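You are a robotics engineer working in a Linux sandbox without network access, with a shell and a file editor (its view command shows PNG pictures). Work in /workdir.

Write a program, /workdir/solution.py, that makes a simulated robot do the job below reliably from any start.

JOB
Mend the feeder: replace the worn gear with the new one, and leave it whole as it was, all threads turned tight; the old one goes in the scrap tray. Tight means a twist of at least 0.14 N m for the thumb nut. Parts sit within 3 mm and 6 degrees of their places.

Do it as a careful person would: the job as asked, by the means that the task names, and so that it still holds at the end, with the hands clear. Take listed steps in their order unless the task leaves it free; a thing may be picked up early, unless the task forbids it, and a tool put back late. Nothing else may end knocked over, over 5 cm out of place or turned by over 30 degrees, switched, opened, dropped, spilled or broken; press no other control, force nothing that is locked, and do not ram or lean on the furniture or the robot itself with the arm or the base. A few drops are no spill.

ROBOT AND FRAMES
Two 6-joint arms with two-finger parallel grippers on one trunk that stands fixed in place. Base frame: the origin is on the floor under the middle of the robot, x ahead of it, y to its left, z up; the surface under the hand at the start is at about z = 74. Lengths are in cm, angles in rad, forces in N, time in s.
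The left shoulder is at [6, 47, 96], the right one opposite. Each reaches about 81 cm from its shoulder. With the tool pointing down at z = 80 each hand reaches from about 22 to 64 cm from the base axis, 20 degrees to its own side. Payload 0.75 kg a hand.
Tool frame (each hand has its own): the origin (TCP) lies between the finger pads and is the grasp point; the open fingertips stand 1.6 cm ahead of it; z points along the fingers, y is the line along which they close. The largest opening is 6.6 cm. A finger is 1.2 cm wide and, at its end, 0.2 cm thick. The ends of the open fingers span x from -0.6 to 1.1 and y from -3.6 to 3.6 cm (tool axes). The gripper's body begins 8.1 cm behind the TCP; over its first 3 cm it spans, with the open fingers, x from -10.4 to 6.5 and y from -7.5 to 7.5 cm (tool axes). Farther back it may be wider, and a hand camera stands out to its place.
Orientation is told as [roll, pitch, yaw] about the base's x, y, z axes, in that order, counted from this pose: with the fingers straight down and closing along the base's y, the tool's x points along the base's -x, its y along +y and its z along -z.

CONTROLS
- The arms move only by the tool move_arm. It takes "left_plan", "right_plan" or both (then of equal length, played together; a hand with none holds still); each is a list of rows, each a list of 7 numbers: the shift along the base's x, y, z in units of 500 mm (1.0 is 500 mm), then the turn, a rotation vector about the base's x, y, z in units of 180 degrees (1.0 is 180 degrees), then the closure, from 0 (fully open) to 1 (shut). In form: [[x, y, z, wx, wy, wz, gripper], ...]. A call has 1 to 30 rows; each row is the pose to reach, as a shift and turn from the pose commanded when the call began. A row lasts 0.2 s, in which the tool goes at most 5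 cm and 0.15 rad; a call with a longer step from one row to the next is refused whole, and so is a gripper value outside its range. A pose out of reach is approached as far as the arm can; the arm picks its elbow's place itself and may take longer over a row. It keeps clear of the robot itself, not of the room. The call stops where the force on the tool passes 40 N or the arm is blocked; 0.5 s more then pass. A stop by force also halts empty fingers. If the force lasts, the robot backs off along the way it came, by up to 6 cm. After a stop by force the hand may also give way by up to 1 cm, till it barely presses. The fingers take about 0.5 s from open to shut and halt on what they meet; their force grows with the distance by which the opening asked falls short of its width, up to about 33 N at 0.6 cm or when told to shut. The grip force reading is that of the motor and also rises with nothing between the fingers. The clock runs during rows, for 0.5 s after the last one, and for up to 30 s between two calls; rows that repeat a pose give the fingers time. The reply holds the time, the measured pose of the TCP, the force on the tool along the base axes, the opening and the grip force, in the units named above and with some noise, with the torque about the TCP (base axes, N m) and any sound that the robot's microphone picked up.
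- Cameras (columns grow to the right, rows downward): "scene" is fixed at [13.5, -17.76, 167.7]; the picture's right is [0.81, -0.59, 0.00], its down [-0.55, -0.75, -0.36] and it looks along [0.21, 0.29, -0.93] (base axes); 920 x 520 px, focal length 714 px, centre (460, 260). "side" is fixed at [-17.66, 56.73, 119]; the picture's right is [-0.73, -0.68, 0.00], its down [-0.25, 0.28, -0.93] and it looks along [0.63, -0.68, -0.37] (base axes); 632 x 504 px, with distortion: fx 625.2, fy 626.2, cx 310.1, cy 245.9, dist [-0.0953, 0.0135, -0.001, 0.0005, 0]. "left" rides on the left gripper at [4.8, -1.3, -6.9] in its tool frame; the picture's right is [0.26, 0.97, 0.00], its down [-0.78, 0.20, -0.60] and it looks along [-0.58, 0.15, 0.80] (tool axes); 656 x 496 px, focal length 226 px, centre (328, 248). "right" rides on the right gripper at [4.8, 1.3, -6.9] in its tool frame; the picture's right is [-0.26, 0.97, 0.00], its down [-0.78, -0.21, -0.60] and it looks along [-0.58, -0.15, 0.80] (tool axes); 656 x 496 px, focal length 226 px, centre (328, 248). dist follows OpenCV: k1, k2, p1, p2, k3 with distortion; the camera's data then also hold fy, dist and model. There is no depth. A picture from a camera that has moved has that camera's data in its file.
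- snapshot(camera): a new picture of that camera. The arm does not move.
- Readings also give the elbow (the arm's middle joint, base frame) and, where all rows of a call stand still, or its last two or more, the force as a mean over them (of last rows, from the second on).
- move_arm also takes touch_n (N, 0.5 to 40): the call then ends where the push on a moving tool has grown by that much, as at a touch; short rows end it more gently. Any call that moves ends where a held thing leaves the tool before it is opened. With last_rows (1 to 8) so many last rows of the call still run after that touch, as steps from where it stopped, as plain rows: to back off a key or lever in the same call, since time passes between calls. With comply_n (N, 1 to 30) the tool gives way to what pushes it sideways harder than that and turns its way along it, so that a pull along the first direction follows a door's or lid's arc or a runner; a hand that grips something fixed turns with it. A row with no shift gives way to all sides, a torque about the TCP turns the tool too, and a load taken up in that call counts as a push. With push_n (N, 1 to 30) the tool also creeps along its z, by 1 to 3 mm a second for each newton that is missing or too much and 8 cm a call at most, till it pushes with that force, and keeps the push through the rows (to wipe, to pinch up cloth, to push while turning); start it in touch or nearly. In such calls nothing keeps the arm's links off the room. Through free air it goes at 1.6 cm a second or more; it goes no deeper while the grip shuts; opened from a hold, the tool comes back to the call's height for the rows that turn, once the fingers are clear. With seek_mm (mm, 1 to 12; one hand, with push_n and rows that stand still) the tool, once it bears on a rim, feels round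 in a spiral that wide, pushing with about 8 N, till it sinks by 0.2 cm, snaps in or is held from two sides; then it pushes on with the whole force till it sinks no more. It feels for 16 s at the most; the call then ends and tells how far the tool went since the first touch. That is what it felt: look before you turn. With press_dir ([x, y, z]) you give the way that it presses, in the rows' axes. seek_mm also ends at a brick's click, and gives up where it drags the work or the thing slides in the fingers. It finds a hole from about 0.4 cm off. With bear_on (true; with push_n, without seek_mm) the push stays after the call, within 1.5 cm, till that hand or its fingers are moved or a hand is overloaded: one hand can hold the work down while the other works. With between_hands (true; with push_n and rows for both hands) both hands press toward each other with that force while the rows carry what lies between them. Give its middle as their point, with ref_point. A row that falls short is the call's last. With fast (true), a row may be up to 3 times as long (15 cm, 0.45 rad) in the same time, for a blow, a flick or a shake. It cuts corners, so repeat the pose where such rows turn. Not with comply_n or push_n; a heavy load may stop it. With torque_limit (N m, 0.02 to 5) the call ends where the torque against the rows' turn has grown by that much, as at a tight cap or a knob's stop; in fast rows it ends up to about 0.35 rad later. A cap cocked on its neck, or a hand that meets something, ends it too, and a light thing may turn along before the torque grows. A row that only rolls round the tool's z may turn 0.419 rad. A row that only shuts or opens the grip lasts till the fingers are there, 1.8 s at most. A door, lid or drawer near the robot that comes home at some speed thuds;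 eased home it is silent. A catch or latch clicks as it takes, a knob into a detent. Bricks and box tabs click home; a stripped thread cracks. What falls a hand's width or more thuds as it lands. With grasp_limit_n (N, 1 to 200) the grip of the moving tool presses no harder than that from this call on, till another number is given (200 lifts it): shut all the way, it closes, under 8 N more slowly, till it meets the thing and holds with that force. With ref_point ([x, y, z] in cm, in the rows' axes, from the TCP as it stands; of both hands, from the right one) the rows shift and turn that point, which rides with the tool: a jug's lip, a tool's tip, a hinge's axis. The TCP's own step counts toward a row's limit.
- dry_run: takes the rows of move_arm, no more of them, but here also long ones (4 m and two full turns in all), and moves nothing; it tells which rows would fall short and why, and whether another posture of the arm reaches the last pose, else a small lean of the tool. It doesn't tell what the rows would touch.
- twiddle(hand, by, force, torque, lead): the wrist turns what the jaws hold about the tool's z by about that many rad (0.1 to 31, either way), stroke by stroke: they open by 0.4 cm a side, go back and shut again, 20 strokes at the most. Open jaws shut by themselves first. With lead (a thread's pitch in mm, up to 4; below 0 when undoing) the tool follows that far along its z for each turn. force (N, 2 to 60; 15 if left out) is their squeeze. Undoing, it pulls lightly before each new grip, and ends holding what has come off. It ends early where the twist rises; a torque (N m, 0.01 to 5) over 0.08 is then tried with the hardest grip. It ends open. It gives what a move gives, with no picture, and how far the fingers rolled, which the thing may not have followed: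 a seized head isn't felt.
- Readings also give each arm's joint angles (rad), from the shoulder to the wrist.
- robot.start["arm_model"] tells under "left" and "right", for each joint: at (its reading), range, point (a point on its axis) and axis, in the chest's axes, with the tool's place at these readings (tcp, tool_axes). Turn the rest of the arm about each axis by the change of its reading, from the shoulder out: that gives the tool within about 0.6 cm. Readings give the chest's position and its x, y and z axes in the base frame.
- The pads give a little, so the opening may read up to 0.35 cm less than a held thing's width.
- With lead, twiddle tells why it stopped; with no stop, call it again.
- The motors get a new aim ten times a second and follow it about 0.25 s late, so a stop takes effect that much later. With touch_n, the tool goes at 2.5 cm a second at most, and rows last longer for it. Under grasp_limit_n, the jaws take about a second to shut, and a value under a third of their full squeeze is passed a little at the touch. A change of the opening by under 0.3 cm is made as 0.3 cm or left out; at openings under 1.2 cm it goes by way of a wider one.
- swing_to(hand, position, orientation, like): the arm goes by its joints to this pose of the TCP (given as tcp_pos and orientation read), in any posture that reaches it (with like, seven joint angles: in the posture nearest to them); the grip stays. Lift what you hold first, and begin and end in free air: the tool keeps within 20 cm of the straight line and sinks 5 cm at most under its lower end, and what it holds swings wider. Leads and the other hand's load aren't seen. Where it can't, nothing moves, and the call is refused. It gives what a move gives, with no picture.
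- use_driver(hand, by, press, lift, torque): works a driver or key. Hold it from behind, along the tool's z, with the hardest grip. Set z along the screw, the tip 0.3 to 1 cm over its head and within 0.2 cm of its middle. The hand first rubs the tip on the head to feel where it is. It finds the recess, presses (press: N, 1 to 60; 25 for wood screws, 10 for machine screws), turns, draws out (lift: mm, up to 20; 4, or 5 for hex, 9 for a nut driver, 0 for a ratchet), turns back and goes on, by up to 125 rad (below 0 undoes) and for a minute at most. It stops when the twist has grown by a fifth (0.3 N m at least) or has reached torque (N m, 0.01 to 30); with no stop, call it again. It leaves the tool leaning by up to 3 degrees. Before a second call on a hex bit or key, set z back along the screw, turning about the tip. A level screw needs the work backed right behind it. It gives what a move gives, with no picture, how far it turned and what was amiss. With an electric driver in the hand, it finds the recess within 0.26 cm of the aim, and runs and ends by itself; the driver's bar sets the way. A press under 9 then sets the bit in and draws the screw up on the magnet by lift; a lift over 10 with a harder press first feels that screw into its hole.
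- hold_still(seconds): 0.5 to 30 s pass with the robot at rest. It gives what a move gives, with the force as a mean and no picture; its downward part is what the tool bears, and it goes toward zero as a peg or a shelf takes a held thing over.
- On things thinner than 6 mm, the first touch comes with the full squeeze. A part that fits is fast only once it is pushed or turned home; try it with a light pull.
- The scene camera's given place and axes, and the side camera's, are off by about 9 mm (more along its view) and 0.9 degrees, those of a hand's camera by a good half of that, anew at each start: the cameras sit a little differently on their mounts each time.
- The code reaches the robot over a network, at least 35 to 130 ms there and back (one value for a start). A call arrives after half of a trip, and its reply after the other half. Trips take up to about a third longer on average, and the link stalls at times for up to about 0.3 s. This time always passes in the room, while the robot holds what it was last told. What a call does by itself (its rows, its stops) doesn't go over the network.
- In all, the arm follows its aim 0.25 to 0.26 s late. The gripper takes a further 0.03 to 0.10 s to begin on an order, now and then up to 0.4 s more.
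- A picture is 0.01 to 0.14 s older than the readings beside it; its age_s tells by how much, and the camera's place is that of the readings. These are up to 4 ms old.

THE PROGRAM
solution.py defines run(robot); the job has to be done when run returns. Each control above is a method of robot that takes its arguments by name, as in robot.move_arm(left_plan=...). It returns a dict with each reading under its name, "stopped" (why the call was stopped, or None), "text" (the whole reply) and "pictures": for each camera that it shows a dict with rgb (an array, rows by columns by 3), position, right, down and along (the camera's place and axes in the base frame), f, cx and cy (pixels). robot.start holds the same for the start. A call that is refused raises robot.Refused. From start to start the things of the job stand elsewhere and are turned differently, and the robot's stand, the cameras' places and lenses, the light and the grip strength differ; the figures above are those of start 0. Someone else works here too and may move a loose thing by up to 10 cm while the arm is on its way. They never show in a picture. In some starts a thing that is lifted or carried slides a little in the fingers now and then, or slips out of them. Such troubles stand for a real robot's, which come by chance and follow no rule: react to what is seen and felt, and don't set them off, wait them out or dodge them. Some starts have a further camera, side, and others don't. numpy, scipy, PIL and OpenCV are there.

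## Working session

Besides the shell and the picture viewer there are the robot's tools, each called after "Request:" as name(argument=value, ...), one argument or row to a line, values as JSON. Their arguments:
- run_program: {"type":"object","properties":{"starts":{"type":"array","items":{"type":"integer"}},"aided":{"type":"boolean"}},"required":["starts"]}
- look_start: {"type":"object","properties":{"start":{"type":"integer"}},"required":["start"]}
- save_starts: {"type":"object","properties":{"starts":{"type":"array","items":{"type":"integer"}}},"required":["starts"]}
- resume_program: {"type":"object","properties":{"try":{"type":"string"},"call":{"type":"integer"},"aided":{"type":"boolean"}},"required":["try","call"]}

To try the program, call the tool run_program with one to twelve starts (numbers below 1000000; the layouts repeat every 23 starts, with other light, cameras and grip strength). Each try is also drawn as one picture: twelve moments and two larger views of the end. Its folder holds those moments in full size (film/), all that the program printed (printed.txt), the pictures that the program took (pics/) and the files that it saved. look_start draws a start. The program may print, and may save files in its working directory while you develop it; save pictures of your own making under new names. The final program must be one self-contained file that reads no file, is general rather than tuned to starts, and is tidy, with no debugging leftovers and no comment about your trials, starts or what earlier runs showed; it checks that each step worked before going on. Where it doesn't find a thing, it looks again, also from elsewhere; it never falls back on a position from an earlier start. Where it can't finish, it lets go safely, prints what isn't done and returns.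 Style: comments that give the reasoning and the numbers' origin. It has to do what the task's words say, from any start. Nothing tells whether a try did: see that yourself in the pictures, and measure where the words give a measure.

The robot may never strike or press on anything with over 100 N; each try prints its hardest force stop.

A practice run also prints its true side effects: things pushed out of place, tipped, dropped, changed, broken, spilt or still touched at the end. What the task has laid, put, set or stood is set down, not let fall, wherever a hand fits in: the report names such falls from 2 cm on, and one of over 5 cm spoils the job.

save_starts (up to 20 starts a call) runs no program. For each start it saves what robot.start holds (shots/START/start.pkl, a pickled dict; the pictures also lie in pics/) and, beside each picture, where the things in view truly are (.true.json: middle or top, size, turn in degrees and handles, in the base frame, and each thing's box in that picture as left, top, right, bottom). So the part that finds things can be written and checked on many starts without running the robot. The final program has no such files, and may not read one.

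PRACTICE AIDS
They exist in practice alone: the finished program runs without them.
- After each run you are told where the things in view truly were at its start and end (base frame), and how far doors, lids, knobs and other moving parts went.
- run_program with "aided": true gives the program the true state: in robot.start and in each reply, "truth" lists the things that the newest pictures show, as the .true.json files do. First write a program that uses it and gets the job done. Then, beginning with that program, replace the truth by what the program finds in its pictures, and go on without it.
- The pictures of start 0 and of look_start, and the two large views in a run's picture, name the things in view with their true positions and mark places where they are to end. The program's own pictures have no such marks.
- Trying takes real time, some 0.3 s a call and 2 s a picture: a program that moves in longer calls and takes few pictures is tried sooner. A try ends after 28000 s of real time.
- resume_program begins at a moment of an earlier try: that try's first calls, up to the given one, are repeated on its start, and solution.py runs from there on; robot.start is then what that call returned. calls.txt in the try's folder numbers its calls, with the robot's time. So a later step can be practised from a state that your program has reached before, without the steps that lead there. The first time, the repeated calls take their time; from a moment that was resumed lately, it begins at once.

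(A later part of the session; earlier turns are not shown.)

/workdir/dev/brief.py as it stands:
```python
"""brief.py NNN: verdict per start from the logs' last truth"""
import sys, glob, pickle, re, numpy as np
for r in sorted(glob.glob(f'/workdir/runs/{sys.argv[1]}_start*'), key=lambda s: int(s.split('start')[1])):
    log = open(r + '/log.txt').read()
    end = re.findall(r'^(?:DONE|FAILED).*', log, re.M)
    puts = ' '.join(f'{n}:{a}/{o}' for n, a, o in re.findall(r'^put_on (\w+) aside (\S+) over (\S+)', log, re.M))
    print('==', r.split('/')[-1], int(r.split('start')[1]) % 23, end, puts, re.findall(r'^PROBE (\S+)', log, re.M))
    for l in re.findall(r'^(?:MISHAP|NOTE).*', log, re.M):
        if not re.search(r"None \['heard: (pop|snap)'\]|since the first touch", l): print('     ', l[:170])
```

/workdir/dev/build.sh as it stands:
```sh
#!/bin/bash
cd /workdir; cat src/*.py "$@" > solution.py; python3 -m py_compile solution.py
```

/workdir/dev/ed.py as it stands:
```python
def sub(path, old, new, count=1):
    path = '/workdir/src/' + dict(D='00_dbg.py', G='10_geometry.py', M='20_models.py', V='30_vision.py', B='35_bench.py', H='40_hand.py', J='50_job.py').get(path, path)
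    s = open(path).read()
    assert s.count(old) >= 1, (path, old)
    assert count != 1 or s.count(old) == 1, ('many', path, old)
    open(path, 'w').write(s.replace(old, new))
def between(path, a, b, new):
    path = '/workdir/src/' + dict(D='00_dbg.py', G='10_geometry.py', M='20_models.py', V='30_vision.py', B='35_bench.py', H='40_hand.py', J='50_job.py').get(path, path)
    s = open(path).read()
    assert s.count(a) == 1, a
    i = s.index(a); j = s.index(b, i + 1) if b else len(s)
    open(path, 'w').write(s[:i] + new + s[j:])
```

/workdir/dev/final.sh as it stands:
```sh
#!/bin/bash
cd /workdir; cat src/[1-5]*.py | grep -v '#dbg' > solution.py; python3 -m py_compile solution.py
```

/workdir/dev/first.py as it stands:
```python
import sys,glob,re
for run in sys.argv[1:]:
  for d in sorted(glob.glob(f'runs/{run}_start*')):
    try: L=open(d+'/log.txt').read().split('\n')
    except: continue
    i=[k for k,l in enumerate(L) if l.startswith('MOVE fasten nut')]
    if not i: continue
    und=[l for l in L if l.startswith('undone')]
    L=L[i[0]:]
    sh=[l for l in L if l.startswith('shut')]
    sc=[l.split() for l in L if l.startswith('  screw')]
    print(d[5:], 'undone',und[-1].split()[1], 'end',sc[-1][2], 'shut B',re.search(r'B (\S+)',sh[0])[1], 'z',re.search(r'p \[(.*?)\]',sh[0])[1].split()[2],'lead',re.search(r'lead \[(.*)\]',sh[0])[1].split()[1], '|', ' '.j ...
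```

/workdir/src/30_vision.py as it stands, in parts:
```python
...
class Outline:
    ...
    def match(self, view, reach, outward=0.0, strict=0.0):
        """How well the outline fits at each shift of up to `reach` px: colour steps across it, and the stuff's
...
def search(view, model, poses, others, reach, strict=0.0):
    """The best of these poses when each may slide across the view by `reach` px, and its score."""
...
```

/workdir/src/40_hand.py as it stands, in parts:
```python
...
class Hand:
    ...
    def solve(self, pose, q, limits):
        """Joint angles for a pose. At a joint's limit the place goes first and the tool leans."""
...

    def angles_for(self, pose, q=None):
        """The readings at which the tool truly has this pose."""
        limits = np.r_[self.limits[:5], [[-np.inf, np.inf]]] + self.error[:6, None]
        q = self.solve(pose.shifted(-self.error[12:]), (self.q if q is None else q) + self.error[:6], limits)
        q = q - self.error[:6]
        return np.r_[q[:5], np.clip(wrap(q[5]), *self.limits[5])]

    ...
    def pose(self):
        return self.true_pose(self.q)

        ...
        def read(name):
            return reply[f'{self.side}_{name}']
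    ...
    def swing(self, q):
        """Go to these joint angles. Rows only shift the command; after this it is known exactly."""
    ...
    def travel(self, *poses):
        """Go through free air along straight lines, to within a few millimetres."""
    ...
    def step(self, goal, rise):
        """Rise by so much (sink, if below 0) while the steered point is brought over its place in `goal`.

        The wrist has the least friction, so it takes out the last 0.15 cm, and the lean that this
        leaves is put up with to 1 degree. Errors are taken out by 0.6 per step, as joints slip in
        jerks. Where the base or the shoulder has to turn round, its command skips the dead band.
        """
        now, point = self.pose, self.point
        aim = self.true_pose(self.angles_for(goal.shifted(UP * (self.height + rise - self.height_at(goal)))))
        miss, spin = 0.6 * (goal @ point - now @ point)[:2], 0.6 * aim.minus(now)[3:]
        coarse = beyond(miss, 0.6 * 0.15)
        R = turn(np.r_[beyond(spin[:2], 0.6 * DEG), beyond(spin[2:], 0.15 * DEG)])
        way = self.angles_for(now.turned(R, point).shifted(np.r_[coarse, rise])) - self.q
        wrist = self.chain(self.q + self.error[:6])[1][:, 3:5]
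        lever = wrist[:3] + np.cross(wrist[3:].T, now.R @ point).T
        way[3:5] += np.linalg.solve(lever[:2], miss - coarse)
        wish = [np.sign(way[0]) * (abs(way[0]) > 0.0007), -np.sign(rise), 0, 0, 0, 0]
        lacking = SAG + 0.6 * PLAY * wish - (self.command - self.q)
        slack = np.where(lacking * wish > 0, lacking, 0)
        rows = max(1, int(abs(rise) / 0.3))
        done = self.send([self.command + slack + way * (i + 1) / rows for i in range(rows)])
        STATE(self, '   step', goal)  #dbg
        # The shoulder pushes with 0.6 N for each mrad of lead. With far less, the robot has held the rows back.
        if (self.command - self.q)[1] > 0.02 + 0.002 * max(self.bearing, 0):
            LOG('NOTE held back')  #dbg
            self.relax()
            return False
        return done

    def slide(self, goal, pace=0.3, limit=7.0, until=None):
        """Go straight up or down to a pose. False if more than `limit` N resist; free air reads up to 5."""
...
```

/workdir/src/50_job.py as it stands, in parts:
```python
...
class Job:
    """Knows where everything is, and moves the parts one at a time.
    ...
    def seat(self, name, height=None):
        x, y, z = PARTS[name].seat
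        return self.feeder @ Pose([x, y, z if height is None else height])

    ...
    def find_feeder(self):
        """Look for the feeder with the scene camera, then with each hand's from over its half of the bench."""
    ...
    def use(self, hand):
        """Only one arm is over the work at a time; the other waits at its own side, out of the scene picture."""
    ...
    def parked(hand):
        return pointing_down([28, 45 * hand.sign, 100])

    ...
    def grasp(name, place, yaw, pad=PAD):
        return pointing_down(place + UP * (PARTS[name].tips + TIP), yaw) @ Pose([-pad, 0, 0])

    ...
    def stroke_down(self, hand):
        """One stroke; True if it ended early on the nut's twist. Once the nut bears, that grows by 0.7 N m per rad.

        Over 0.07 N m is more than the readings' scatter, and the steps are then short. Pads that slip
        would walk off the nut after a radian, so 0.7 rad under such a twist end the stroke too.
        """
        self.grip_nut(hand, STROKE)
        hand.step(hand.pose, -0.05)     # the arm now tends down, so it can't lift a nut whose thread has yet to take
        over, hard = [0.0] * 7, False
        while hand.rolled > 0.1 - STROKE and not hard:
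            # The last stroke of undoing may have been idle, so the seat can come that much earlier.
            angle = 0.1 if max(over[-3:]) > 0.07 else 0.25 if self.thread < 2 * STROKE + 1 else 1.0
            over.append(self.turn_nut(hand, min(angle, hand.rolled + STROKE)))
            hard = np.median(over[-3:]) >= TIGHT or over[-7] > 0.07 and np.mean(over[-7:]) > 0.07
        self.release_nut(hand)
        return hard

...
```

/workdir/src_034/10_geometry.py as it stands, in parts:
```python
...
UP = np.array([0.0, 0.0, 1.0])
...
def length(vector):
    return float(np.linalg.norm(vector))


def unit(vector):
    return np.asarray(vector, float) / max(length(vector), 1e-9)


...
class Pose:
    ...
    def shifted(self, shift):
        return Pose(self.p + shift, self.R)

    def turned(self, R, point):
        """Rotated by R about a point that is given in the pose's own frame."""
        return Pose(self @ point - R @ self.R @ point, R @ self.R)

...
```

```bash
cd /workdir && cat > dev/elbow.py <<'E'
import sys,glob,re,numpy as np
rows=[]
for run in sys.argv[1:]:
  for d in sorted(glob.glob(f'runs/{run}_start*')):
    try: L=open(d+'/log.txt').read()
    except: continue
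    out=[]
    for key in ('take off nut','fasten nut'):
        m=re.search(r'^MOVE '+key+r'.*?(?=^MOVE|^lay |\Z)',L,re.S|re.M)
        if not m: continue
        for l in m[0].split('\n'):
            k=re.match(r'\s*(step|shut) #\d+ p \[(.*?)\] off \[(.*?)\] lean \[(.*?)\].*q2 (\S+) lead \[(.*)\]',l)
            if k: out.append((k[1]=='shut',*map(float,k[2].split()),np.hypot(*map(float,k[3].split())),np.hypot(*map(float,k[4].split())),float(k[5]),float(k[6].split()[2])))
    if not out: continue
    a=np.array(out); s=a[a[:,0]==1]
    rows.append((np.median(a[:,6]),d[5:],int(d.split('start')[1])%23,len(a),len(s),np.percentile(a[:,7],[2,50,98]).round(),s[:,3].min(),s[:,3].max(),s[:,4].max().round(2),np.median(s[:,5]).round(1),s[:,5].max().round(1)))
for r in sorted(rows,key=lambda r:r[0]): print(*r)
E
echo "q2 run layout steps shuts elbowlead(2,50,98) zmin zmax offmax leanmed leanmax"; python3 dev/elbow.py 028 031 032 033 037 038
```

```text
q2 run layout steps shuts elbowlead(2,50,98) zmin zmax offmax leanmed leanmax
0.46 038_start1128 1 143 15 [-32. -12.  13.] 8.31 9.06 0.14 3.2 3.9
0.48 031_start1079 21 131 15 [-39.  -9.  20.] 8.12 9.05 0.13 3.1 4.0
0.49 028_start1056 21 73 8 [-36. -15.   9.] 8.4 9.02 0.1 2.6 3.3
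0.49 038_start1125 21 94 9 [-51.  -9.  19.] 8.37 9.35 0.18 2.5 3.0
0.5 031_start1082 1 88 15 [-37. -12.   9.] 8.41 9.24 0.15 3.8 4.3
0.5 032_start1105 1 100 15 [-43. -14.  18.] 8.43 9.06 0.17 3.9 4.5
0.51 028_start1059 1 65 10 [-35. -11.   9.] 8.14 9.22 0.11 3.5 3.7
0.7 038_start1127 0 99 15 [-32. -11.   6.] 8.5 9.1 0.13 0.9 1.1
0.72 028_start1064 6 94 15 [-25. -10.  -1.] 8.43 9.12 0.19 0.6 1.2
0.72 031_start1087 6 86 15 [-24.  -9.   7.] 8.38 9.04 0.15 0.2 1.1
0.74 031_start1078 20 89 15 [-25.  -7.   5.] 8.36 9.11 0.13 0.7 1.0
0.74 031_start1081 0 91 15 [-28. -10.   5.] 8.38 9.07 0.13 0.4 0.9
0.745 037_start1116 12 96 15 [-26. -10.   3.] 8.52 9.0 0.1 0.4 1.0
0.75 028_start1055 20 87 15 [-25. -11.  -1.] 8.36 8.93 0.15 0.4 0.9
0.76 028_start1058 0 93 15 [-26. -10.   0.] 8.37 9.02 0.14 0.3 0.5
0.76 038_start1124 20 84 15 [-26. -11.   1.] 8.36 8.99 0.11 0.4 0.7
0.79 032_start1090 9 83 15 [-20. -10.   4.] 8.34 9.06 0.19 0.7 1.4
0.81 033_start1113 9 84 15 [-23. -11.   0.] 8.4 9.03 0.11 0.6 0.9
0.84 028_start1063 5 101 15 [-25.  -8.   4.] 8.38 9.31 0.14 0.4 0.9
0.84 038_start1123 19 97 15 [-23. -10.   0.] 8.36 8.99 0.18 0.7 1.0
0.85 031_start1086 5 101 15 [-24. -10.   1.] 8.35 8.97 0.14 0.5 1.3
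0.85 038_start1120 16 104 15 [-24.  -9.   2.] 8.37 8.98 0.22 0.4 1.3
0.87 031_start1089 8 88 15 [-23.  -9.   5.] 8.49 9.01 0.14 0.6 0.9
0.88 028_start1057 22 85 15 [-25. -10.  -1.] 8.32 9.02 0.15 0.5 0.9
0.88 038_start1122 18 95 15 [-22.  -9.   2.] 8.31 8.99 0.12 0.2 0.8
0.89 028_start1066 8 87 15 [-26. -11.   5.] 8.45 9.05 0.24 0.5 1.0
0.89 031_start1080 22 95 15 [-23. -11.   2.] 8.27 8.99 0.09 0.5 0.9
0.89 038_start1126 22 89 15 [-24. -11.   1.] 8.47 9.0 0.11 0.4 0.8
0.895 028_start1062 4 96 15 [-22. -10.   3.] 8.35 8.98 0.13 0.3 0.6
0.9 031_start1085 4 96 15 [-24.  -8.   9.] 8.32 8.87 0.14 0.7 1.1
0.9 033_start1112 8 98 15 [-21. -10.   8.] 8.42 9.01 0.15 0.7 1.1
0.92 037_start1114 10 99 15 [-18. -10.   3.] 8.43 9.02 0.14 0.7 1.4
1.0 032_start1111 7 80 15 [-20.  -9.   2.] 8.38 9.05 0.1 0.6 0.9
1.01 028_start1065 7 94 15 [-21.  -8.   4.] 8.4 9.03 0.16 0.8 0.9
1.01 031_start1088 7 93 15 [-21. -10.   1.] 8.37 9.01 0.18 0.6 0.9
1.13 037_start1115 11 94 15 [-20. -10.   2.] 8.3 9.0 0.09 0.6 0.7
1.14 038_start1121 17 91 15 [-18.  -8.   1.] 8.36 8.99 0.11 0.4 0.7
1.15 028_start1061 3 89 15 [-19.  -9.  -3.] 8.32 8.96 0.14 0.6 0.8
1.15 038_start1115 11 85 15 [-17. -10.   0.] 8.52 9.04 0.09 0.4 0.7
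1.16 031_start1084 3 82 15 [-20. -11.  -3.] 8.33 9.04 0.1 0.3 0.5
1.22 037_start1117 13 93 15 [-17.  -8.   1.] 8.51 9.05 0.12 0.4 0.6
1.35 028_start1060 2 85 15 [-14.  -9.   0.] 8.34 9.01 0.12 0.4 0.7
1.35 038_start1118 14 90 15 [-18.  -7.   1.] 8.47 9.03 0.13 0.5 1.1
1.36 031_start1083 2 75 15 [-16.  -9.   1.] 8.48 9.04 0.2 0.3 0.4
1.39 038_start1119 15 91 15 [-16.  -9.   2.] 8.33 9.02 0.1 0.3 1.1
```

```bash
cd /workdir/dev && python3 - <<'E'
from ed import *
sub('H', '''    def angles_for(self, pose, q=None):
        """The readings at which the tool truly has this pose."""
        limits = np.r_[self.limits[:5], [[-np.inf, np.inf]]] + self.error[:6, None]
        q = self.solve(pose.shifted(-self.error[12:]), (self.q if q is None else q) + self.error[:6], limits)
        q = q - self.error[:6]
''', '''    def angles_for(self, pose, q=None, elbow=np.inf):
        """The readings at which the tool truly has this pose, with the elbow moved by so much at most."""
        q, limits = self.q if q is None else q, np.r_[self.limits[:5], [[-np.inf, np.inf]]]
        limits[2] = np.clip(limits[2], q[2] - elbow, q[2] + elbow)
        q = self.solve(pose.shifted(-self.error[12:]), q + self.error[:6], limits + self.error[:6, None])
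        q = q - self.error[:6]
''')
sub('H', '''        jerks. Where the base or the shoulder has to turn round, its command skips the dead band.
''', '''        jerks. Where the base or the shoulder has to turn round, its command skips the dead band.
        A nearly straight elbow is kept almost still: it follows seconds late, and for each millimetre
        of reach it moves the hand up or down by seven.
''')
sub('H', '''        way = self.angles_for(now.turned(R, point).shifted(np.r_[coarse, rise])) - self.q
''', '''        elbow = np.interp(self.q[2], [0.55, 0.8, 1.2], [0.002, 0.012, 0.1])
        way = self.angles_for(now.turned(R, point).shifted(np.r_[coarse, rise]), elbow=elbow) - self.q
''')
sub('J', '''        hand.step(hand.pose, -0.05)     # the arm now tends down, so it can't lift a nut whose thread has yet to take
''', '''        hand.slide(hand.pose.shifted(-0.6 * UP), 0.1, 5)    # the thread only takes under a light push
''')
E
cd ..; dev/build.sh; python3 -c "print([ (s,s%23) for s in (1125,1148,1171,1151,1174,1150,1133,1147)])"
```

```text
[(1125, 21), (1148, 21), (1171, 21), (1151, 1), (1174, 1), (1150, 0), (1133, 6), (1147, 20)]
```

Request:
run_program(
  starts=[1125,1148,1151,1174,1150,1133],
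  aided=true,
)

```text
start 1125: the program ran to its end; ended at 708 s after 681 calls; force stops 0; side effects: none; picture: runs/039_start1125/film.png
truly, at the start (base frame, cm): new gear middle [45.1, 16.6, 75.4], turned -121.0 degrees; feeder cover middle [46.0, 5.0, 81.6], turned -90.0 degrees; thumb nut middle [46.0, 1.7, 82.7], turned -90.0 degrees; feed wheel middle [46.0, 5.0, 83.2], turned -90.0 degrees; worn gear middle [46.0, 5.0, 80.0], turned -90.0 degrees; scrap tray top [32.7, -4.5, 74.4], turned -102.0 degrees; scrap tray middle [32.7, -4.5, 75.1], turned -102.0 degrees; spares dish middle [45.1, 16.6, 74.6], turned -121.0 degrees; feeder leaflet middle [67.9, -0.1, 87.3], turned -95.0 degrees; blue fuse middle [42.5, 35.2, 75.8], turned -90.0 degrees; terminal block middle [48.0, 35.2, 75.8], turned -90.0 degrees; red fuse middle [42.5, 40.8, 75.8], turned -90.0 degrees; terminal block middle [48.0, 40.8, 75.8], turned -90.0 degrees; module stand middle [48.0, 38.0, 74.7], turned -90.0 degrees
truly, at the end (base frame, cm): new gear middle [46.0, 5.0, 80.0], turned -121.0 degrees; feeder cover middle [46.0, 5.1, 81.6], turned -89.0 degrees; thumb nut middle [46.0, 1.7, 82.7], turned 141.0 degrees; feed wheel middle [46.0, 5.0, 83.2], turned -89.0 degrees; worn gear middle [32.9, -4.5, 75.4], turned -90.0 degrees; scrap tray top [32.7, -4.5, 74.4], turned -102.0 degrees; red fuse middle [42.5, 40.8, 75.8], turned -90.0 degrees; blue fuse middle [42.5, 35.2, 75.8], turned -90.0 degrees; fan bridge middle [32.0, 59.0, 74.7], turned -87.0 degrees; terminal block middle [48.0, 40.8, 75.8], turned -90.0 degrees; terminal block middle [48.0, 35.2, 75.8], turned -90.0 degrees; module stand middle [48.0, 38.0, 74.7], turned -90.0 degrees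; memory card middle [53.5, 38.0, 76.2], turned -90.0 degrees; printer controller middle [48.5, 59.0, 76.5], turned -90.0 degrees; spares dish middle [45.0, 16.6, 74.6], turned -121.0 degrees; stepper driver middle [43.5, 76.6, 75.7], turned -86.0 degrees
Trying again: the fingers have no proper hold of the thumb nut.

start 1148: the program ran to its end; ended at 2230 s after 2034 calls; force stops 1, the hardest at 48 N; side effects: none; picture: runs/039_start1148/film.png
truly, at the start (base frame, cm): new gear middle [45.1, 16.6, 75.4], turned -121.0 degrees; feeder cover middle [46.0, 5.0, 81.6], turned -90.0 degrees; thumb nut middle [46.0, 1.7, 82.7], turned -90.0 degrees; feed wheel middle [46.0, 5.0, 83.2], turned -90.0 degrees; worn gear middle [46.0, 5.0, 80.0], turned -90.0 degrees; scrap tray top [32.7, -4.5, 74.4], turned -102.0 degrees; scrap tray middle [32.7, -4.5, 75.1], turned -102.0 degrees; blue fuse middle [42.5, 35.2, 75.8], turned -90.0 degrees; spares dish middle [45.1, 16.6, 74.6], turned -121.0 degrees; terminal block middle [48.0, 35.2, 75.8], turned -90.0 degrees; red fuse middle [42.5, 40.8, 75.8], turned -90.0 degrees; terminal block middle [48.0, 40.8, 75.8], turned -90.0 degrees; module stand middle [48.0, 38.0, 74.7], turned -90.0 degrees; memory card middle [53.5, 38.0, 76.2], turned -90.0 degrees; feeder leaflet middle [67.9, -0.1, 87.3], turned -95.0 degrees
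truly, at the end (base frame, cm): 
Trying again: the right wrist was stopped.
Trying again: the right wrist was stopped.
Trying again: the right wrist was stopped.
Trying again: the worn gear did not meet the ground where it should.
Trying again: the new gear does not go on.
Trying again: the new gear does not go on.
Trying again: the new gear does not go on.
Trying again: the new gear does not go on.
Trying again: the new gear does not go on.
Trying again: the new gear does not go on.
Trying again: the new gear does not go on.
Trying again: the new gear slipped out of the fingers.
Trying again: the cover slipped out of the fingers.
Trying again: the cover slipped out of the fingers.
Not finished: all tries to put on the cover have failed.
Not done: put on the cover; put on the thumb nut; fasten the thumb nut; put on the feed wheel; fasten the feed wheel

start 1151: the program ran to its end; ended at 721 s after 651 calls; force stops 0; side effects: none; picture: runs/039_start1151/film.png
truly, at the start (base frame, cm): new gear middle [54.4, 24.4, 75.4], turned -99.0 degrees; feeder cover middle [51.0, 10.0, 81.6], turned -90.0 degrees; thumb nut middle [51.0, 6.7, 82.7], turned -90.0 degrees; feed wheel middle [51.0, 10.0, 83.2], turned -90.0 degrees; worn gear middle [51.0, 10.0, 80.0], turned -90.0 degrees; scrap tray top [39.7, 18.2, 74.4], turned 70.0 degrees; scrap tray middle [39.7, 18.2, 75.1], turned 70.0 degrees; blue fuse middle [47.5, 40.2, 75.8], turned -90.0 degrees; spares dish middle [54.4, 24.4, 74.6], turned -99.0 degrees; terminal block middle [53.0, 40.2, 75.8], turned -90.0 degrees; red fuse middle [47.5, 45.8, 75.8], turned -90.0 degrees; terminal block middle [53.0, 45.8, 75.8], turned -90.0 degrees; module stand middle [53.0, 43.0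, 74.7], turned -90.0 degrees; memory card middle [58.5, 43.0, 76.2], turned -90.0 degrees; feeder leaflet middle [72.9, 7.3, 87.3], turned -87.0 degrees
truly, at the end (base frame, cm): new gear middle [51.0, 10.0, 80.0], turned -102.0 degrees; feeder cover middle [50.9, 10.0, 81.6], turned -90.0 degrees; thumb nut middle [51.0, 6.7, 82.7], turned -148.0 degrees; feed wheel middle [51.0, 10.0, 83.2], turned -79.0 degrees; worn gear middle [39.7, 18.3, 75.4], turned -88.0 degrees; scrap tray top [39.7, 18.2, 74.4], turned 70.0 degrees; red fuse middle [47.5, 45.8, 75.8], turned -90.0 degrees; blue fuse middle [47.5, 40.2, 75.8], turned -90.0 degrees; fan bridge middle [37.0, 64.0, 74.7], turned -87.0 degrees; terminal block middle [53.0, 45.8, 75.8], turned -90.0 degrees; terminal block middle [53.0, 40.2, 75.8], turned -90.0 degrees; module stand middle [53.0, 43.0, 74.7], turned -90.0 degrees; scrap tray middle [39.7, 18.2, 75.1], turned 70.0 degrees; memory card middle [58.5, 43.0, 76.2], turned -90.0 degrees; printer controller middle [53.5, 64.0, 76.5], turned -90.0 degrees; spares dish middle [54.4, 24.4, 74.6], turned -99.0 degrees
Trying again: the cover slipped out of the fingers.

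start 1174: the program ran to its end; ended at 685 s after 659 calls; force stops 0; side effects: none; picture: runs/039_start1174/film.png
truly, at the start (base frame, cm): new gear middle [54.4, 24.4, 75.4], turned -99.0 degrees; feeder cover middle [51.0, 10.0, 81.6], turned -90.0 degrees; thumb nut middle [51.0, 6.7, 82.7], turned -90.0 degrees; feed wheel middle [51.0, 10.0, 83.2], turned -90.0 degrees; worn gear middle [51.0, 10.0, 80.0], turned -90.0 degrees; scrap tray top [39.7, 18.2, 74.4], turned 70.0 degrees; scrap tray middle [39.7, 18.2, 75.1], turned 70.0 degrees; blue fuse middle [47.5, 40.2, 75.8], turned -90.0 degrees; red fuse middle [47.5, 45.8, 75.8], turned -90.0 degrees; terminal block middle [53.0, 40.2, 75.8], turned -90.0 degrees; spares dish middle [54.4, 24.4, 74.6], turned -99.0 degrees; terminal block middle [53.0, 45.8, 75.8], turned -90.0 degrees; module stand middle [53.0, 43.0, 74.7], turned -90.0 degrees; memory card middle [58.5, 43.0, 76.2], turned -90.0 degrees; feeder leaflet middle [72.9, 7.3, 87.3], turned -87.0 degrees
truly, at the end (base frame, cm): new gear middle [51.0, 10.0, 80.0], turned -99.0 degrees; feeder cover middle [51.0, 10.0, 81.6], turned -89.0 degrees; thumb nut middle [51.0, 6.7, 82.7], turned 136.0 degrees; feed wheel middle [51.0, 10.0, 83.2], turned -89.0 degrees; worn gear middle [39.5, 18.3, 75.4], turned -88.0 degrees; scrap tray top [39.7, 18.2, 74.4], turned 70.0 degrees; red fuse middle [47.5, 45.8, 75.8], turned -90.0 degrees; blue fuse middle [47.5, 40.2, 75.8], turned -90.0 degrees; terminal block middle [53.0, 45.8, 75.8], turned -90.0 degrees; terminal block middle [53.0, 40.2, 75.8], turned -90.0 degrees; module stand middle [53.0, 43.0, 74.7], turned -90.0 degrees; scrap tray middle [39.7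, 18.2, 75.1], turned 70.0 degrees; memory card middle [58.5, 43.0, 76.2], turned -90.0 degrees; spares dish middle [54.4, 24.4, 74.6], turned -99.0 degrees

start 1150: the program ran to its end; ended at 763 s after 729 calls; force stops 0; side effects: none; picture: runs/039_start1150/film.png
truly, at the start (base frame, cm): new gear middle [28.9, 13.4, 75.4], turned -53.0 degrees; feeder cover middle [41.0, 5.0, 81.6], turned -90.0 degrees; thumb nut middle [41.0, 1.7, 82.7], turned -90.0 degrees; feed wheel middle [41.0, 5.0, 83.2], turned -90.0 degrees; worn gear middle [41.0, 5.0, 80.0], turned -90.0 degrees; scrap tray top [41.4, -10.9, 74.4], turned -109.0 degrees; scrap tray middle [41.4, -10.9, 75.1], turned -109.0 degrees; spares dish middle [28.9, 13.4, 74.6], turned -53.0 degrees; blue fuse middle [37.5, 35.2, 75.8], turned -90.0 degrees; terminal block middle [43.0, 35.2, 75.8], turned -90.0 degrees; red fuse middle [37.5, 40.8, 75.8], turned -90.0 degrees; memory card middle [48.5, 38.0, 76.2], turned -90.0 degrees; module stand middle [43.0, 38.0, 74.7], turned -90.0 degrees; terminal block middle [43.0, 40.8, 75.8], turned -90.0 degrees; feeder leaflet middle [62.1, 1.6, 87.3], turned -91.0 degrees
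truly, at the end (base frame, cm): new gear middle [41.0, 5.0, 80.0], turned -55.0 degrees; feeder cover middle [41.1, 5.0, 81.6], turned -90.0 degrees; thumb nut middle [41.0, 1.7, 82.7], turned -174.0 degrees; feed wheel middle [41.0, 5.0, 83.2], turned -92.0 degrees; worn gear middle [41.6, -10.8, 75.4], turned -79.0 degrees; scrap tray top [41.5, -10.8, 74.4], turned -109.0 degrees; red fuse middle [37.5, 40.8, 75.8], turned -90.0 degrees; blue fuse middle [37.5, 35.2, 75.8], turned -90.0 degrees; terminal block middle [43.0, 40.8, 75.8], turned -90.0 degrees; terminal block middle [43.0, 35.2, 75.8], turned -90.0 degrees; fan bridge middle [27.0, 59.0, 74.7], turned -87.0 degrees; module stand middle [43.0, 38.0, 74.7], turned -90.0 degrees; memory card middle [48.5, 38.0, 76.2], turned -90.0 degrees; printer controller middle [43.5, 59.0, 76.5], turned -90.0 degrees; spares dish middle [29.0, 13.4, 74.6], turned -53.0 degrees; stepper driver middle [43.9, 76.6, 75.7], turned -98.0 degrees

start 1133: the program ran to its end; ended at 743 s after 717 calls; force stops 0; side effects: none; picture: runs/039_start1133/film.png
truly, at the start (base frame, cm): new gear middle [31.1, 19.7, 75.4], turned -78.0 degrees; feeder cover middle [46.0, 10.0, 81.6], turned -90.0 degrees; thumb nut middle [46.0, 6.7, 82.7], turned -90.0 degrees; feed wheel middle [46.0, 10.0, 83.2], turned -90.0 degrees; worn gear middle [46.0, 10.0, 80.0], turned -90.0 degrees; scrap tray top [44.4, -4.7, 74.4], turned -63.0 degrees; scrap tray middle [44.4, -4.7, 75.1], turned -63.0 degrees; spares dish middle [31.1, 19.7, 74.6], turned -78.0 degrees; blue fuse middle [42.5, 40.2, 75.8], turned -90.0 degrees; terminal block middle [48.0, 40.2, 75.8], turned -90.0 degrees; red fuse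 middle [42.5, 45.8, 75.8], turned -90.0 degrees; module stand middle [48.0, 43.0, 74.7], turned -90.0 degrees; terminal block middle [48.0, 45.8, 75.8], turned -90.0 degrees; memory card middle [53.5, 43.0, 76.2], turned -90.0 degrees; feeder leaflet middle [71.9, 10.8, 87.3], turned -89.0 degrees
truly, at the end (base frame, cm): new gear middle [46.0, 10.0, 80.0], turned -77.0 degrees; feeder cover middle [46.0, 10.0, 81.6], turned -90.0 degrees; thumb nut middle [46.0, 6.7, 82.7], turned -177.0 degrees; feed wheel middle [46.0, 10.0, 83.2], turned -91.0 degrees; worn gear middle [44.3, -4.5, 75.4], turned -90.0 degrees; scrap tray top [44.4, -4.6, 74.4], turned -63.0 degrees; red fuse middle [42.5, 45.8, 75.8], turned -90.0 degrees; blue fuse middle [42.5, 40.2, 75.8], turned -90.0 degrees; terminal block middle [48.0, 45.8, 75.8], turned -90.0 degrees; terminal block middle [48.0, 40.2, 75.8], turned -90.0 degrees; module stand middle [48.0, 43.0, 74.7], turned -90.0 degrees; memory card middle [53.5, 43.0, 76.2], turned -90.0 degrees; spares dish middle [31.1, 19.7, 74.6], turned -78.0 degrees; printer controller middle [48.5, 64.0, 76.5], turned -90.0 degrees
```

```bash
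cd /workdir; dev/final.sh; python3 dev/brief.py 039 | cut -c1-200; python3 dev/elbow.py 039; python3 dev/first.py 039
```

```text
== 039_start1125 21 ['DONE #681'] new:0.13/-0.07 cover:0.05/-0.01 nut:0.14/-0.24 wheel:0.01/-0.01 ['0.24']
      MISHAP the fingers have no proper hold of the thumb nut #455
== 039_start1133 6 ['DONE #717'] new:0.07/0.02 cover:0.22/2.17 cover:0.06/-0.05 nut:0.01/0.00 wheel:0.18/0.98 wheel:0.03/0.07 ['0.21']
== 039_start1148 21 ['FAILED all tries to put on the cover have failed'] new:0.10/4.10 new:1.62/0.57 new:0.05/3.80 new:0.10/3.74 new:0.24/3.17 new:0.24/2.77 new:0.49/4.17 new:0.14/4.08 new:0.12/4.10 n
      NOTE 63 right stopped in row 8 (right hand): the held thing left the tool; the commanded pose is now the measured one ['stopped in row 8 (right hand): the held thing left
      MISHAP the right wrist was stopped #63
      NOTE 97 right stopped in row 1 (right hand): the held thing left the tool; the commanded pose is now the measured one ['stopped in row 1 (right hand): the held thing left
      NOTE 129 right stopped in row 8 (right hand): the held thing left the tool; the commanded pose is now the measured one ['stopped in row 8 (right hand): the held thing lef
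      MISHAP the right wrist was stopped #129
      NOTE 178 right stopped in row 8 (right hand): the force on the tool passed its limit at 48 N (the readings are from after the stop); the commanded pose is now the measure
      MISHAP the right wrist was stopped #178
      NOTE 209 right stopped in row 1 (right hand): the held thing left the tool; the commanded pose is now the measured one ['stopped in row 1 (right hand): the held thing lef
      MISHAP the worn gear did not meet the ground where it should #323
      MISHAP the new gear does not go on #552
      MISHAP the new gear does not go on #670
      MISHAP the new gear does not go on #817
      MISHAP the new gear does not go on #956
      MISHAP the new gear does not go on #1078
      MISHAP the new gear does not go on #1202
      MISHAP the new gear does not go on #1336
      NOTE 1461 right stopped in row 3 (right hand): the held thing left the tool; the commanded pose is now the measured one ['stopped in row 3 (right hand): the held thing le
      MISHAP the new gear slipped out of the fingers #1461
      NOTE 1491 right stopped in row 14 (right hand): the held thing left the tool; the commanded pose is now the measured one ['stopped in row 14 (right hand): the held thing 
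      MISHAP the cover slipped out of the fingers #1491
      NOTE 1672 left stopped in row 5 (left hand): the held thing left the tool; the commanded pose is now the measured one ['stopped in row 5 (left hand): the held thing left 
      MISHAP the cover slipped out of the fingers #1672
== 039_start1150 0 ['DONE #729'] new:0.11/-0.06 cover:0.11/1.48 cover:0.07/-0.02 nut:0.06/0.02 wheel:0.02/0.03 ['0.18']
== 039_start1151 1 ['DONE #651'] new:0.07/-0.10 cover:0.06/0.00 nut:0.09/-0.01 wheel:0.05/0.00 ['0.26']
      NOTE 194 left stopped in row 19 (left hand): the held thing left the tool; the commanded pose is now the measured one ['stopped in row 19 (left hand): the held thing left
      MISHAP the cover slipped out of the fingers #194
== 039_start1174 1 ['DONE #659'] new:0.14/-0.09 cover:0.07/-0.06 nut:0.08/-0.05 wheel:0.03/0.00 ['0.18']
0.45 039_start1125 21 79 9 [-56.  -8.  25.] 8.4 10.09 0.51 2.3 4.8
0.45 039_start1148 21 8 1 [-11.  -2.  19.] 8.88 8.88 0.08 28.5 28.5
0.45 039_start1174 1 136 15 [-41.  -7.  33.] 8.26 9.16 0.18 3.3 3.7
0.46 039_start1151 1 140 15 [-31.  -8.  30.] 8.38 8.87 0.15 3.5 3.9
0.71 039_start1133 6 118 15 [-26. -10.   0.] 8.28 9.05 0.2 0.6 0.9
0.74 039_start1150 0 132 15 [-25. -11.   0.] 8.34 9.02 0.11 0.6 0.9
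039_start1125 undone 39.8 end 1.55 shut B -1.7 z 9.2 lead -39 | 9.14(6.8) 9.11(8.5) 9.06(5.7) 9.04(4.1) 9.01(6.4) 8.97(2.5)
039_start1133 undone 39.8 end 1.86 shut B 2.6 z 8.95 lead -6 | 8.92(6.2) 8.90(6.8) 8.87(6.7) 8.85(6.0) 8.83(5.7) 8.82(6.3)
039_start1150 undone 39.8 end 1.77 shut B 5.5 z 9. lead -9 | 8.99(3.9) 8.97(4.7) 8.94(5.6) 8.95(5.2) 8.93(3.5) 8.88(3.7)
039_start1151 undone 39.8 end 2.47 shut B 1.4 z 8.87 lead -11 | 8.84(6.3) 8.81(6.5) 8.76(5.5) 8.77(3.2) 8.77(3.6) 8.76(3.3)
039_start1174 undone 39.8 end 1.92 shut B -1.9 z 9.16 lead -54 | 9.11(8.2) 9.07(7.9) 8.99(8.9) 8.95(5.6) 8.92(6.5) 8.89(4.4)
```

```bash
cd /workdir; grep -vE "^   way" runs/039_start1148/log.txt | head -60 | cut -c1-200; echo ======; awk '/^MOVE fasten nut/{c++} c==1' runs/039_start1125/log.txt | grep -vE "^   way|^fixed" | cut -c1-170 | head -50
```

```text
PIC k001_scene
feeder 0.81 [47.43  2.56 74.  ] 0.56
sight tray ['0.84 [-13.21  -9.58]', '0.84 [-13.23  -9.59]']
sight new ['0.86 [-0.88 11.39]', '0.86 [-0.88 11.39]', '0.27 [ 7.53 32.74]', '0.09 [-3.95 35.2 ]']
      TRUE new [-0.9  11.6   0.41] est-true [-0.13 -0.28 -0.01] yaw -121.00 tilt 0 est tilt 0.00
MOVE take off wheel #3
fingers right 1.00 97 [ 0.5   0.26 -0.18 -0.    0.    0.01]
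fixed right 60 0.81 135 [-0.71  2.68 -0.24] [ 1.69 -3.74  0.88]
PIC k002_calib
fingers right 1.00 88 [-0.   -0.    0.03 -0.    0.    0.  ]
fixed right 6 0.89 170 [-0.09  0.41  0.25] [-2.19 -0.13 -0.64]
PIC k003_calib
fixed right 6 0.99 208 [-0.15 -0.01  0.09] [-2.47 -0.87 -0.92]
PIC k004_wheel_reach_for
   step #15 p [ 0.14 -0.22 11.51] off [0.14 0.03] lean [  4.4 -26. ] B 2.7 F [-12 -12] tw -0.10 w 4.41 q2 0.47 lead [ -3  -8 -24   5   2  -5]
   step #16 p [ 0.16 -0.39 10.93] off [ 0.16 -0.14] lean [  9.9 -30.8] B 2.5 F [-12 -12] tw -0.07 w 4.41 q2 0.47 lead [ -1  -6 -29   9   4  -2]
   step #17 p [-0.06 -0.   10.77] off [-0.07  0.25] lean [ 11.  -32.1] B 2.2 F [-4 -2] tw -0.08 w 4.41 q2 0.47 lead [ -8  -3 -26  12   8  -8]
   step #18 p [ 0.01 -0.26 10.18] off [ 0.   -0.01] lean [ 11.5 -32. ] B 2.8 F [-9 -9] tw -0.02 w 4.41 q2 0.48 lead [ -5  -4 -28   5   6   0]
fixed right 6 0.96 160 [-0.06  0.03 -0.09] [ 0.28 -0.06 -0.52]
PIC k005_wheel_reach_for
   step #20 p [ 0.08 -0.29  9.6 ] off [ 0.08 -0.04] lean [ 11.6 -32.2] B -0.1 F [7 6] tw -0.08 w 4.41 q2 0.49 lead [  4  -2 -44   1  20  10]
   step #21 p [-0.01 -0.33  9.42] off [-0.01 -0.08] lean [ 10.9 -30.9] B 1.5 F [-11 -10] tw 0.10 w 4.41 q2 0.49 lead [  5  -6 -34  -1   9  11]
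   step #22 p [ 0.13 -0.19  9.33] off [0.13 0.06] lean [  9.7 -30.1] B 0.2 F [3 3] tw 0.12 w 4.41 q2 0.47 lead [  5 -13 -14   0   3   8]
   step #23 p [ 0.13 -0.32  8.92] off [ 0.13 -0.07] lean [  9.3 -29.4] B -0.0 F [6 5] tw 0.07 w 4.41 q2 0.47 lead [  8 -13 -18  -2   6  10]
   step #24 p [-0.08 -0.22  8.68] off [-0.09  0.03] lean [  8.8 -28.1] B 1.6 F [-4 -5] tw 0.08 w 4.41 q2 0.45 lead [  6 -27  10   1 -13   1]
shut #25 p [-0.01 -0.19  8.52] off [-0.01  0.06] lean [  8.5 -28.3] B 1.7 F [9 8] tw 0.08 w 3.18 q2 0.47 lead [  6 -21  -9  -1   4   2]
   step #26 p [-0.06 -0.04  8.41] off [-0.05  0.15] lean [8.  0.9] B -7.7 F [-11 -10] tw 0.02 w 3.18 q2 0.45 lead [  4 -44   4   9  -1   1]
   step #27 p [-0.06 -0.04  8.42] off [-0.05  0.16] lean [8.  1.1] B -8.6 F [-2  1] tw 0.10 w 3.15 q2 0.44 lead [  4 -56  13   8  -4   3]
   step #28 p [-0.07 -0.02  8.42] off [-0.06  0.17] lean [7.4 1.8] B -10.9 F [19 20] tw -0.03 w 3.15 q2 0.46 lead [  4 -57  -2   4  10   2]
   step #29 p [-0.07 -0.03  8.42] off [-0.06  0.16] lean [7.3 1.8] B -14.0 F [13 16] tw -0.01 w 3.15 q2 0.47 lead [ -6 -57 -12  13  20  -1]
   step #30 p [-0.09 -0.04  8.44] off [-0.08  0.15] lean [7.4 1.8] B -18.1 F [-2  4] tw -0.05 w 3.15 q2 0.47 lead [ -8 -62 -14  21  23  -5]
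NOTE 31 right None ['heard: pop']
   step #31 p [-0.2  -0.09 10.3 ] off [-0.19  0.11] lean [8.  0.7] B -5.2 F [11 12] tw -0.07 w 3.15 q2 0.46 lead [ -4 -42 -13   7   1  -4]
lay wheel [  0.57 -13.56   0.  ] -89.44 lean 30.03 tilt 0.03 margin 2.00 False room 7.00
fixed right 6 0.82 78 [-0.4   0.09  0.06] [-0.15 -0.13  0.13]
held wheel 0.58 74 [-0.03 -0.02  0.21 -0.11 -0.28 -0.06] | 0.80 106 [-0.06 -0.08  0.08 -1.28  0.74 -0.56]
      TRUE wheel [  0.9 -13.4   2.9] est-true [ 0.04 -0.03 -0.2 ] yaw -95.00 tilt 8 est tilt 2.32
PIC k006_wheel_lay_aside
   step #34 p [  0.89 -13.56   2.25] off [0.3 0. ] lean [-1.9 -0.8] B 2.8 F [1 0] tw -0.13 w 3.15 q2 1.44 lead [ 4 -8 -5  3  6 -7]
   step #35 p [  0.76 -13.55   1.76] off [0.17 0.01] lean [-1.6 -0.9] B 3.4 F [2 1] tw -0.06 w 3.15 q2 1.44 lead [  6 -10  -1   1   3  -2]
   step #36 p [  0.53 -13.62   1.21] off [-0.06 -0.06] lean [-1.3 -0.6] B 1.9 F [ 0 -1] tw -0.06 w 3.15 q2 1.45 lead [ 4 -8 -6  6  4 -7]
   step #37 p [  0.36 -13.66   0.64] off [-0.23 -0.09] lean [-0.9 -0.6] B 2.3 F [-3 -1] tw -0.05 w 3.15 q2 1.44 lead [ 4 -9 -5  9 -6 -7]
   step #38 p [  0.51 -13.61   0.3 ] off [-0.08 -0.05] lean [-1.3 -0.7] B 2.5 F [-2 -2] tw -0.05 w 3.15 q2 1.44 lead [  4  -8 -10   5   2  -3]
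   step #39 p [  0.53 -13.61   0.08] off [-0.06 -0.05] lean [-1.3 -0.7] B 4.2 F [-2 -2] tw -0.07 w 3.15 q2 1.44 lead [  4  -6 -11   7   0  -4]
   step #40 p [  0.55 -13.57   0.05] off [-0.04 -0.01] lean [-1.3 -0.9] B 7.0 F [-6 -7] tw -0.02 w 3.15 q2 1.44 lead [  4   0 -12  10  -4  -9]
open #42 p [  0.65 -13.78   0.28] off  lean [  0.2 -28.7] B -1.2 F [0 0] tw -0.02 w 4.44 q2 1.44 lead [  0 -23  -9   4  -1   0]
   step #43 p [  0.56 -13.87   0.37] off [-0.09 -0.09] lean [  0.5 -28.4] B -4.9 F [4 2] tw 0.04 w 4.44 q2 1.44 lead [  0 -40  -7   7  -1  -3]
   step #44 p [  0.75 -13.66   1.06] off [0.1  0.11] lean [  0.  -28.9] B -4.3 F [6 5] tw 0.05 w 4.44 q2 1.44 lead [  0 -38  -5   2   1   4]
   step #45 p [  0.63 -13.8    1.41] off [-0.02 -0.02] lean [  0.4 -28.6] B -4.7 F [3 2] tw 0.07 w 4.44 q2 1.44 lead [  0 -37  -6   3  -2   3]
fixed right 6 0.76 71 [0.02 0.   0.04] [-0.22 -0.17 -0.04]
PIC k007_wheel_set_down
spot wheel 1.62 tilt 0.00 [  0.43 -13.58  -0.01] moved [-0.09  0.01 -0.01]
      TRUE wheel [  0.3 -13.5  -0. ] est-true [ 0.13 -0.08 -0.01] yaw -95.00 tilt 0 est tilt 0.00
MOVE take off nut #47
fixed right 6 0.97 162 [ 0.1  -0.07 -0.09] [ 0.21 -0.32 -0.25]
PIC k008_nut_reach_for
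   step #52 p [-0.35 -2.84 11.05] off [-0.38  0.46] lean [ 20.4 -33.4] B -1.7 F [8 7] tw -0.12 w 3.24 q2 0.45 lead [ -4 -24 -11   0   5  -2]
   step #53 p [ 0.06 -3.35  9.97] off [ 0.02 -0.05] lean [ 18.3 -30.6] B -0.1 F [7 5] tw 0.04 w 3.24 q2 0.45 lead [  7 -26  -3  -4   1   5]
fixed right 6 0.95 189 [-0.03 -0.03 -0.04] [ 0.26  0.04 -0.15]
PIC k009_nut_reach_for
======
MOVE fasten nut #409
PIC k038_nut_reach_for
   step #414 p [ 0.01 -3.46 11.69] off [ 0.01 -0.16] lean [-2.8  3.3] B 0.7 F [ 1 -2] tw 0.05 w 3.19 q2 0.44 lead [ -1 -15   0  -4  -1  -5]
   step #415 p [-0.13 -3.12 10.83] off [-0.14  0.18] lean [-2.2  2.2] B 2.7 F [-10  12] tw -0.01 w 3.19 q2 0.45 lead [ -1 -15  -9  -1  -4  -6]
   step #416 p [-0.1  -3.2  10.16] off [-0.1  0.1] lean [-2.2  2.3] B -0.4 F [ 0 -1] tw 0.08 w 3.19 q2 0.47 lead [ -2 -11 -28  -1  10  -5]
PIC k039_nut_reach_for
   step #420 p [ 0.02 -3.17  9.47] off [0.01 0.13] lean [-2.3  2.1] B -2.1 F [ 8 -8] tw -0.11 w 3.19 q2 0.48 lead [ -1 -11 -36   3  19   5]
   step #421 p [-0.01 -3.16  9.22] off [-0.01  0.14] lean [-2.3  2. ] B 1.1 F [-1  3] tw -0.09 w 3.19 q2 0.49 lead [ -2  -7 -42   6  19   1]
   step #422 p [ 0.08 -3.5   9.37] off [ 0.08 -0.2 ] lean [-2.2  2.5] B -0.1 F [ 4 -5] tw -0.02 w 3.19 q2 0.43 lead [ -2 -28  13   2 -11  -1]
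   step #423 p [-0.17 -3.24  8.17] off [-0.17  0.06] lean [-1.3  1.5] B 0.1 F [ 2 -3] tw 0.02 w 3.19 q2 0.44 lead [ -2 -27  11   0 -11  -4]
   step #424 p [-0.25 -3.02  8.03] off [-0.26  0.28] lean [-1.   1.1] B -1.3 F [-3  3] tw -0.00 w 3.19 q2 0.45 lead [ -2 -39   1   0 -11  -6]
   step #425 p [-0.13 -3.2   8.34] off [-0.14  0.1 ] lean [-1.5  1.7] B -4.4 F [ 4 -4] tw 0.06 w 3.19 q2 0.46 lead [ -2 -40 -11   0   0  -3]
   step #426 p [-0.16 -3.14  8.51] off [-0.17  0.16] lean [-1.4  1.6] B -4.4 F [0 0] tw 0.06 w 3.19 q2 0.46 lead [ -2 -44 -11  -3  -5  -3]
   step #427 p [ 0.05 -3.32  9.16] off [ 0.04 -0.02] lean [-2.1  2.2] B -2.9 F [-1  2] tw 0.04 w 3.19 q2 0.46 lead [ -2 -40  -9  -1  -3  -3]
shut #428 p [ 0.05 -3.37  9.2 ] off [ 0.04 -0.07] lean [-2.2  2.3] B -1.7 F [ 5 -6] tw 0.03 w 2.04 q2 0.46 lead [ -2 -39 -10  -1  -1  -1]
   step #429 p [ 0.04 -3.38  9.2 ] off [-0.01 -0.01] lean [-2.2  2.3] B 2.3 F [ 1 -2] tw 0.02 w 2.04 q2 0.45 lead [ -3 -14  -5   0  -5  -2]
   step #430 p [ 0.06 -3.38  9.16] off [ 0.   -0.01] lean [-2.2  2.3] B 5.4 F [ 2 -3] tw 0.03 w 2.04 q2 0.46 lead [ -3 -12  -6   0  -5  -2]
  screw #431 38.78 tw 0.11 over 0.00 w 2.07 B 6.8 z 9.14
  screw #432 37.78 tw 0.08 over -0.01 w 2.04 B 8.5 z 9.11
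  screw #433 36.78 tw 0.12 over 0.01 w 2.04 B 5.7 z 9.06
  screw #434 35.78 tw 0.10 over -0.01 w 2.07 B 4.1 z 9.04
  screw #435 34.78 tw 0.10 over 0.00 w 2.07 B 6.4 z 9.01
  screw #436 34.08 tw 0.10 over -0.00 w 2.04 B 2.5 z 8.97
   step #441 p [-0.05 -3.25  8.61] off [-0.06  0.05] lean [-1.7  2. ] B -3.4 F [0 0] tw -0.03 w 3.25 q2 0.46 lead [  0 -24 -42  -1  18   1]
   step #442 p [ 0.21 -3.51 10.22] off [ 0.2  -0.21] lean [-2.5  2.8] B -0.6 F [ 1 -2] tw -0.00 w 3.25 q2 0.41 lead [  0 -34   4  -1 -11  -2]
   step #443 p [-0.06 -3.25  8.4 ] off [-0.06  0.05] lean [-1.7  2. ] B -0.5 F [ 5 -6] tw 0.03 w 3.25 q2 0.47 lead [  0  -2 -48  -1  26  -4]
   step #444 p [ 0.11 -3.41  9.89] off [ 0.1  -0.11] lean [-2.2  2.5] B -0.2 F [-5  4] tw 0.08 w 3.25 q2 0.42 lead [  0 -35  -7  -1  -5  -3]
   step #445 p [ 0.11 -3.42  8.94] off [ 0.1  -0.12] lean [-2.   2.3] B 0.2 F [ 4 -4] tw 0.03 w 3.25 q2 0.44 lead [  0 -14 -15  -1   8  -5]
   step #446 p [-0.02 -3.25  8.28] off [-0.03  0.05] lean [-1.3  1.5] B -1.9 F [ 7 -8] tw 0.07 w 3.25 q2 0.41 lead [  0 -39  15  -1 -10  -3]
   step #447 p [-0.11 -3.2   8.29] off [-0.11  0.1 ] lean [-1.1  1.3] B -4.2 F [ 10 -11] tw -0.02 w 3.25 q2 0.41 lead [  0 -47  16  -1 -13  -3]
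   step #448 p [-0.08 -3.2   8.37] off [-0.09  0.1 ] lean [-1.4  1.5] B -4.7 F [ 12 -14] tw 0.07 w 3.25 q2 0.43 lead [ -1 -41  -8   0   4  -4]
   step #449 p [ 0.21 -3.5  10.06] off [ 0.2 -0.2] lean [-2.1  2.5] B 0.7 F [ 2 -2] tw -0.03 w 3.25 q2 0.37 lead [  1 -53  58  -2 -37  -3]
   step #450 p [-0.11 -3.14  8.02] off [-0.12  0.16] lean [-1.3  1.4] B 7.8 F [ 8 -8] tw 0.08 w 3.25 q2 0.44 lead [  0   1 -12   0   8  -3]
   step #451 p [-0.26 -2.96  8.07] off [-0.27  0.34] lean [-1.  1.] B -3.8 F [ 4 -3] tw -0.03 w 3.25 q2 0.45 lead [  0 -38 -21   2   4  -4]
   step #452 p [-0.17 -3.1   8.7 ] off [-0.18  0.2 ] lean [-1.4  1.6] B -5.1 F [ 7 -7] tw -0.05 w 3.25 q2 0.46 lead [  0 -34 -28   0   4  -3]
   step #453 p [-0.17 -3.1   8.64] off [-0.18  0.2 ] lean [-1.6  1.8] B 0.4 F [-8  8] tw -0.05 w 3.25 q2 0.49 lead [  0   2 -59   1  18  -4]
   step #454 p [ 0.1  -3.38  9.58] off [ 0.09 -0.08] lean [-2.5  2.7] B -3.2 F [0 1] tw 0.05 w 3.25 q2 0.48 lead [  0 -24 -53   1  17  -2]
shut #455 p [-0.05 -3.81 10.09] off [-0.06 -0.51] lean [-3.1  3.6] B -2.9 F [ 7 -8] tw 0.00 w 0.00 q2 0.50 lead [ -6  -3 -77  -1  40  -2]
MISHAP the fingers have no proper hold of the thumb nut #455
MOVE get clear of nut #455
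   step #457 p [ 0.05 -3.88 11.68] off [ 0.11 -0.11] lean [-3.5  4.1] B -3.6 F [ 1 -3] tw 0.06 w 3.19 q2 0.47 lead [ -5 -28 -48  -1  15  -2]
PIC k040_nut_recover
sits nut 1.67 47 [ 0.   -0.03  0.33]
      TRUE nut [ 0.   -3.3   8.41] est-true [ 0.01 -0.04 -0.08] yaw -178.00 tilt 0 est tilt 0.79
```

```bash
cd /workdir; cat > dev/x_str.py <<'E'


def run(robot):
    job = Job(robot)
    for hand in job.hands:
        hand.swing(hand.angles_for(job.parked(hand)))
    job.find_feeder()
    hand = job.hands[0]
    job.use(hand)
    send = hand.send
    for back in (0, 2.3, 4.5):
        goal = job.grasp('nut', job.seat('nut', 12).p + back * unit([-40, 45, 0]), job.across, pad=0)
        for mode in ('rows', 'swing'):
            hand.send = send
            hand.travel(goal.shifted(UP * 2), goal)
            hand.swing(hand.command)
            if mode == 'swing':
                hand.send = lambda commands: hand.swing(commands[-1]) or True
            LOG('MODE', mode, back)
            out = []
            for rise in (-.3, -.3, -.3, .3, .3, -.02, 0, .3, 0, -.3, -.3, 0, .2, -.2):
                z, t = hand.height, hand.reply['time_s']
                if rise:
                    hand.step(goal, rise)
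                else:
                    send([hand.command] * 5)
                lead = ((hand.command - hand.q) * 1000).round().astype(int)
                miss = length((hand.pose @ hand.point - goal @ hand.point)[:2])
                out.append(f'{rise:+.2f}>{hand.height - z:+.2f} m{miss:.2f} [{lead[1]} {lead[2]}] B{hand.bearing:.0f} t{hand.reply["time_s"] - t:.1f}')
            print(mode, back, f'q2 {hand.q[2]:.2f}')
            print('\n'.join('   ' + ' | '.join(out[i:i + 4]) for i in range(0, len(out), 4)))
E
dev/build.sh dev/x_str.py
```

```text
(no output)
```

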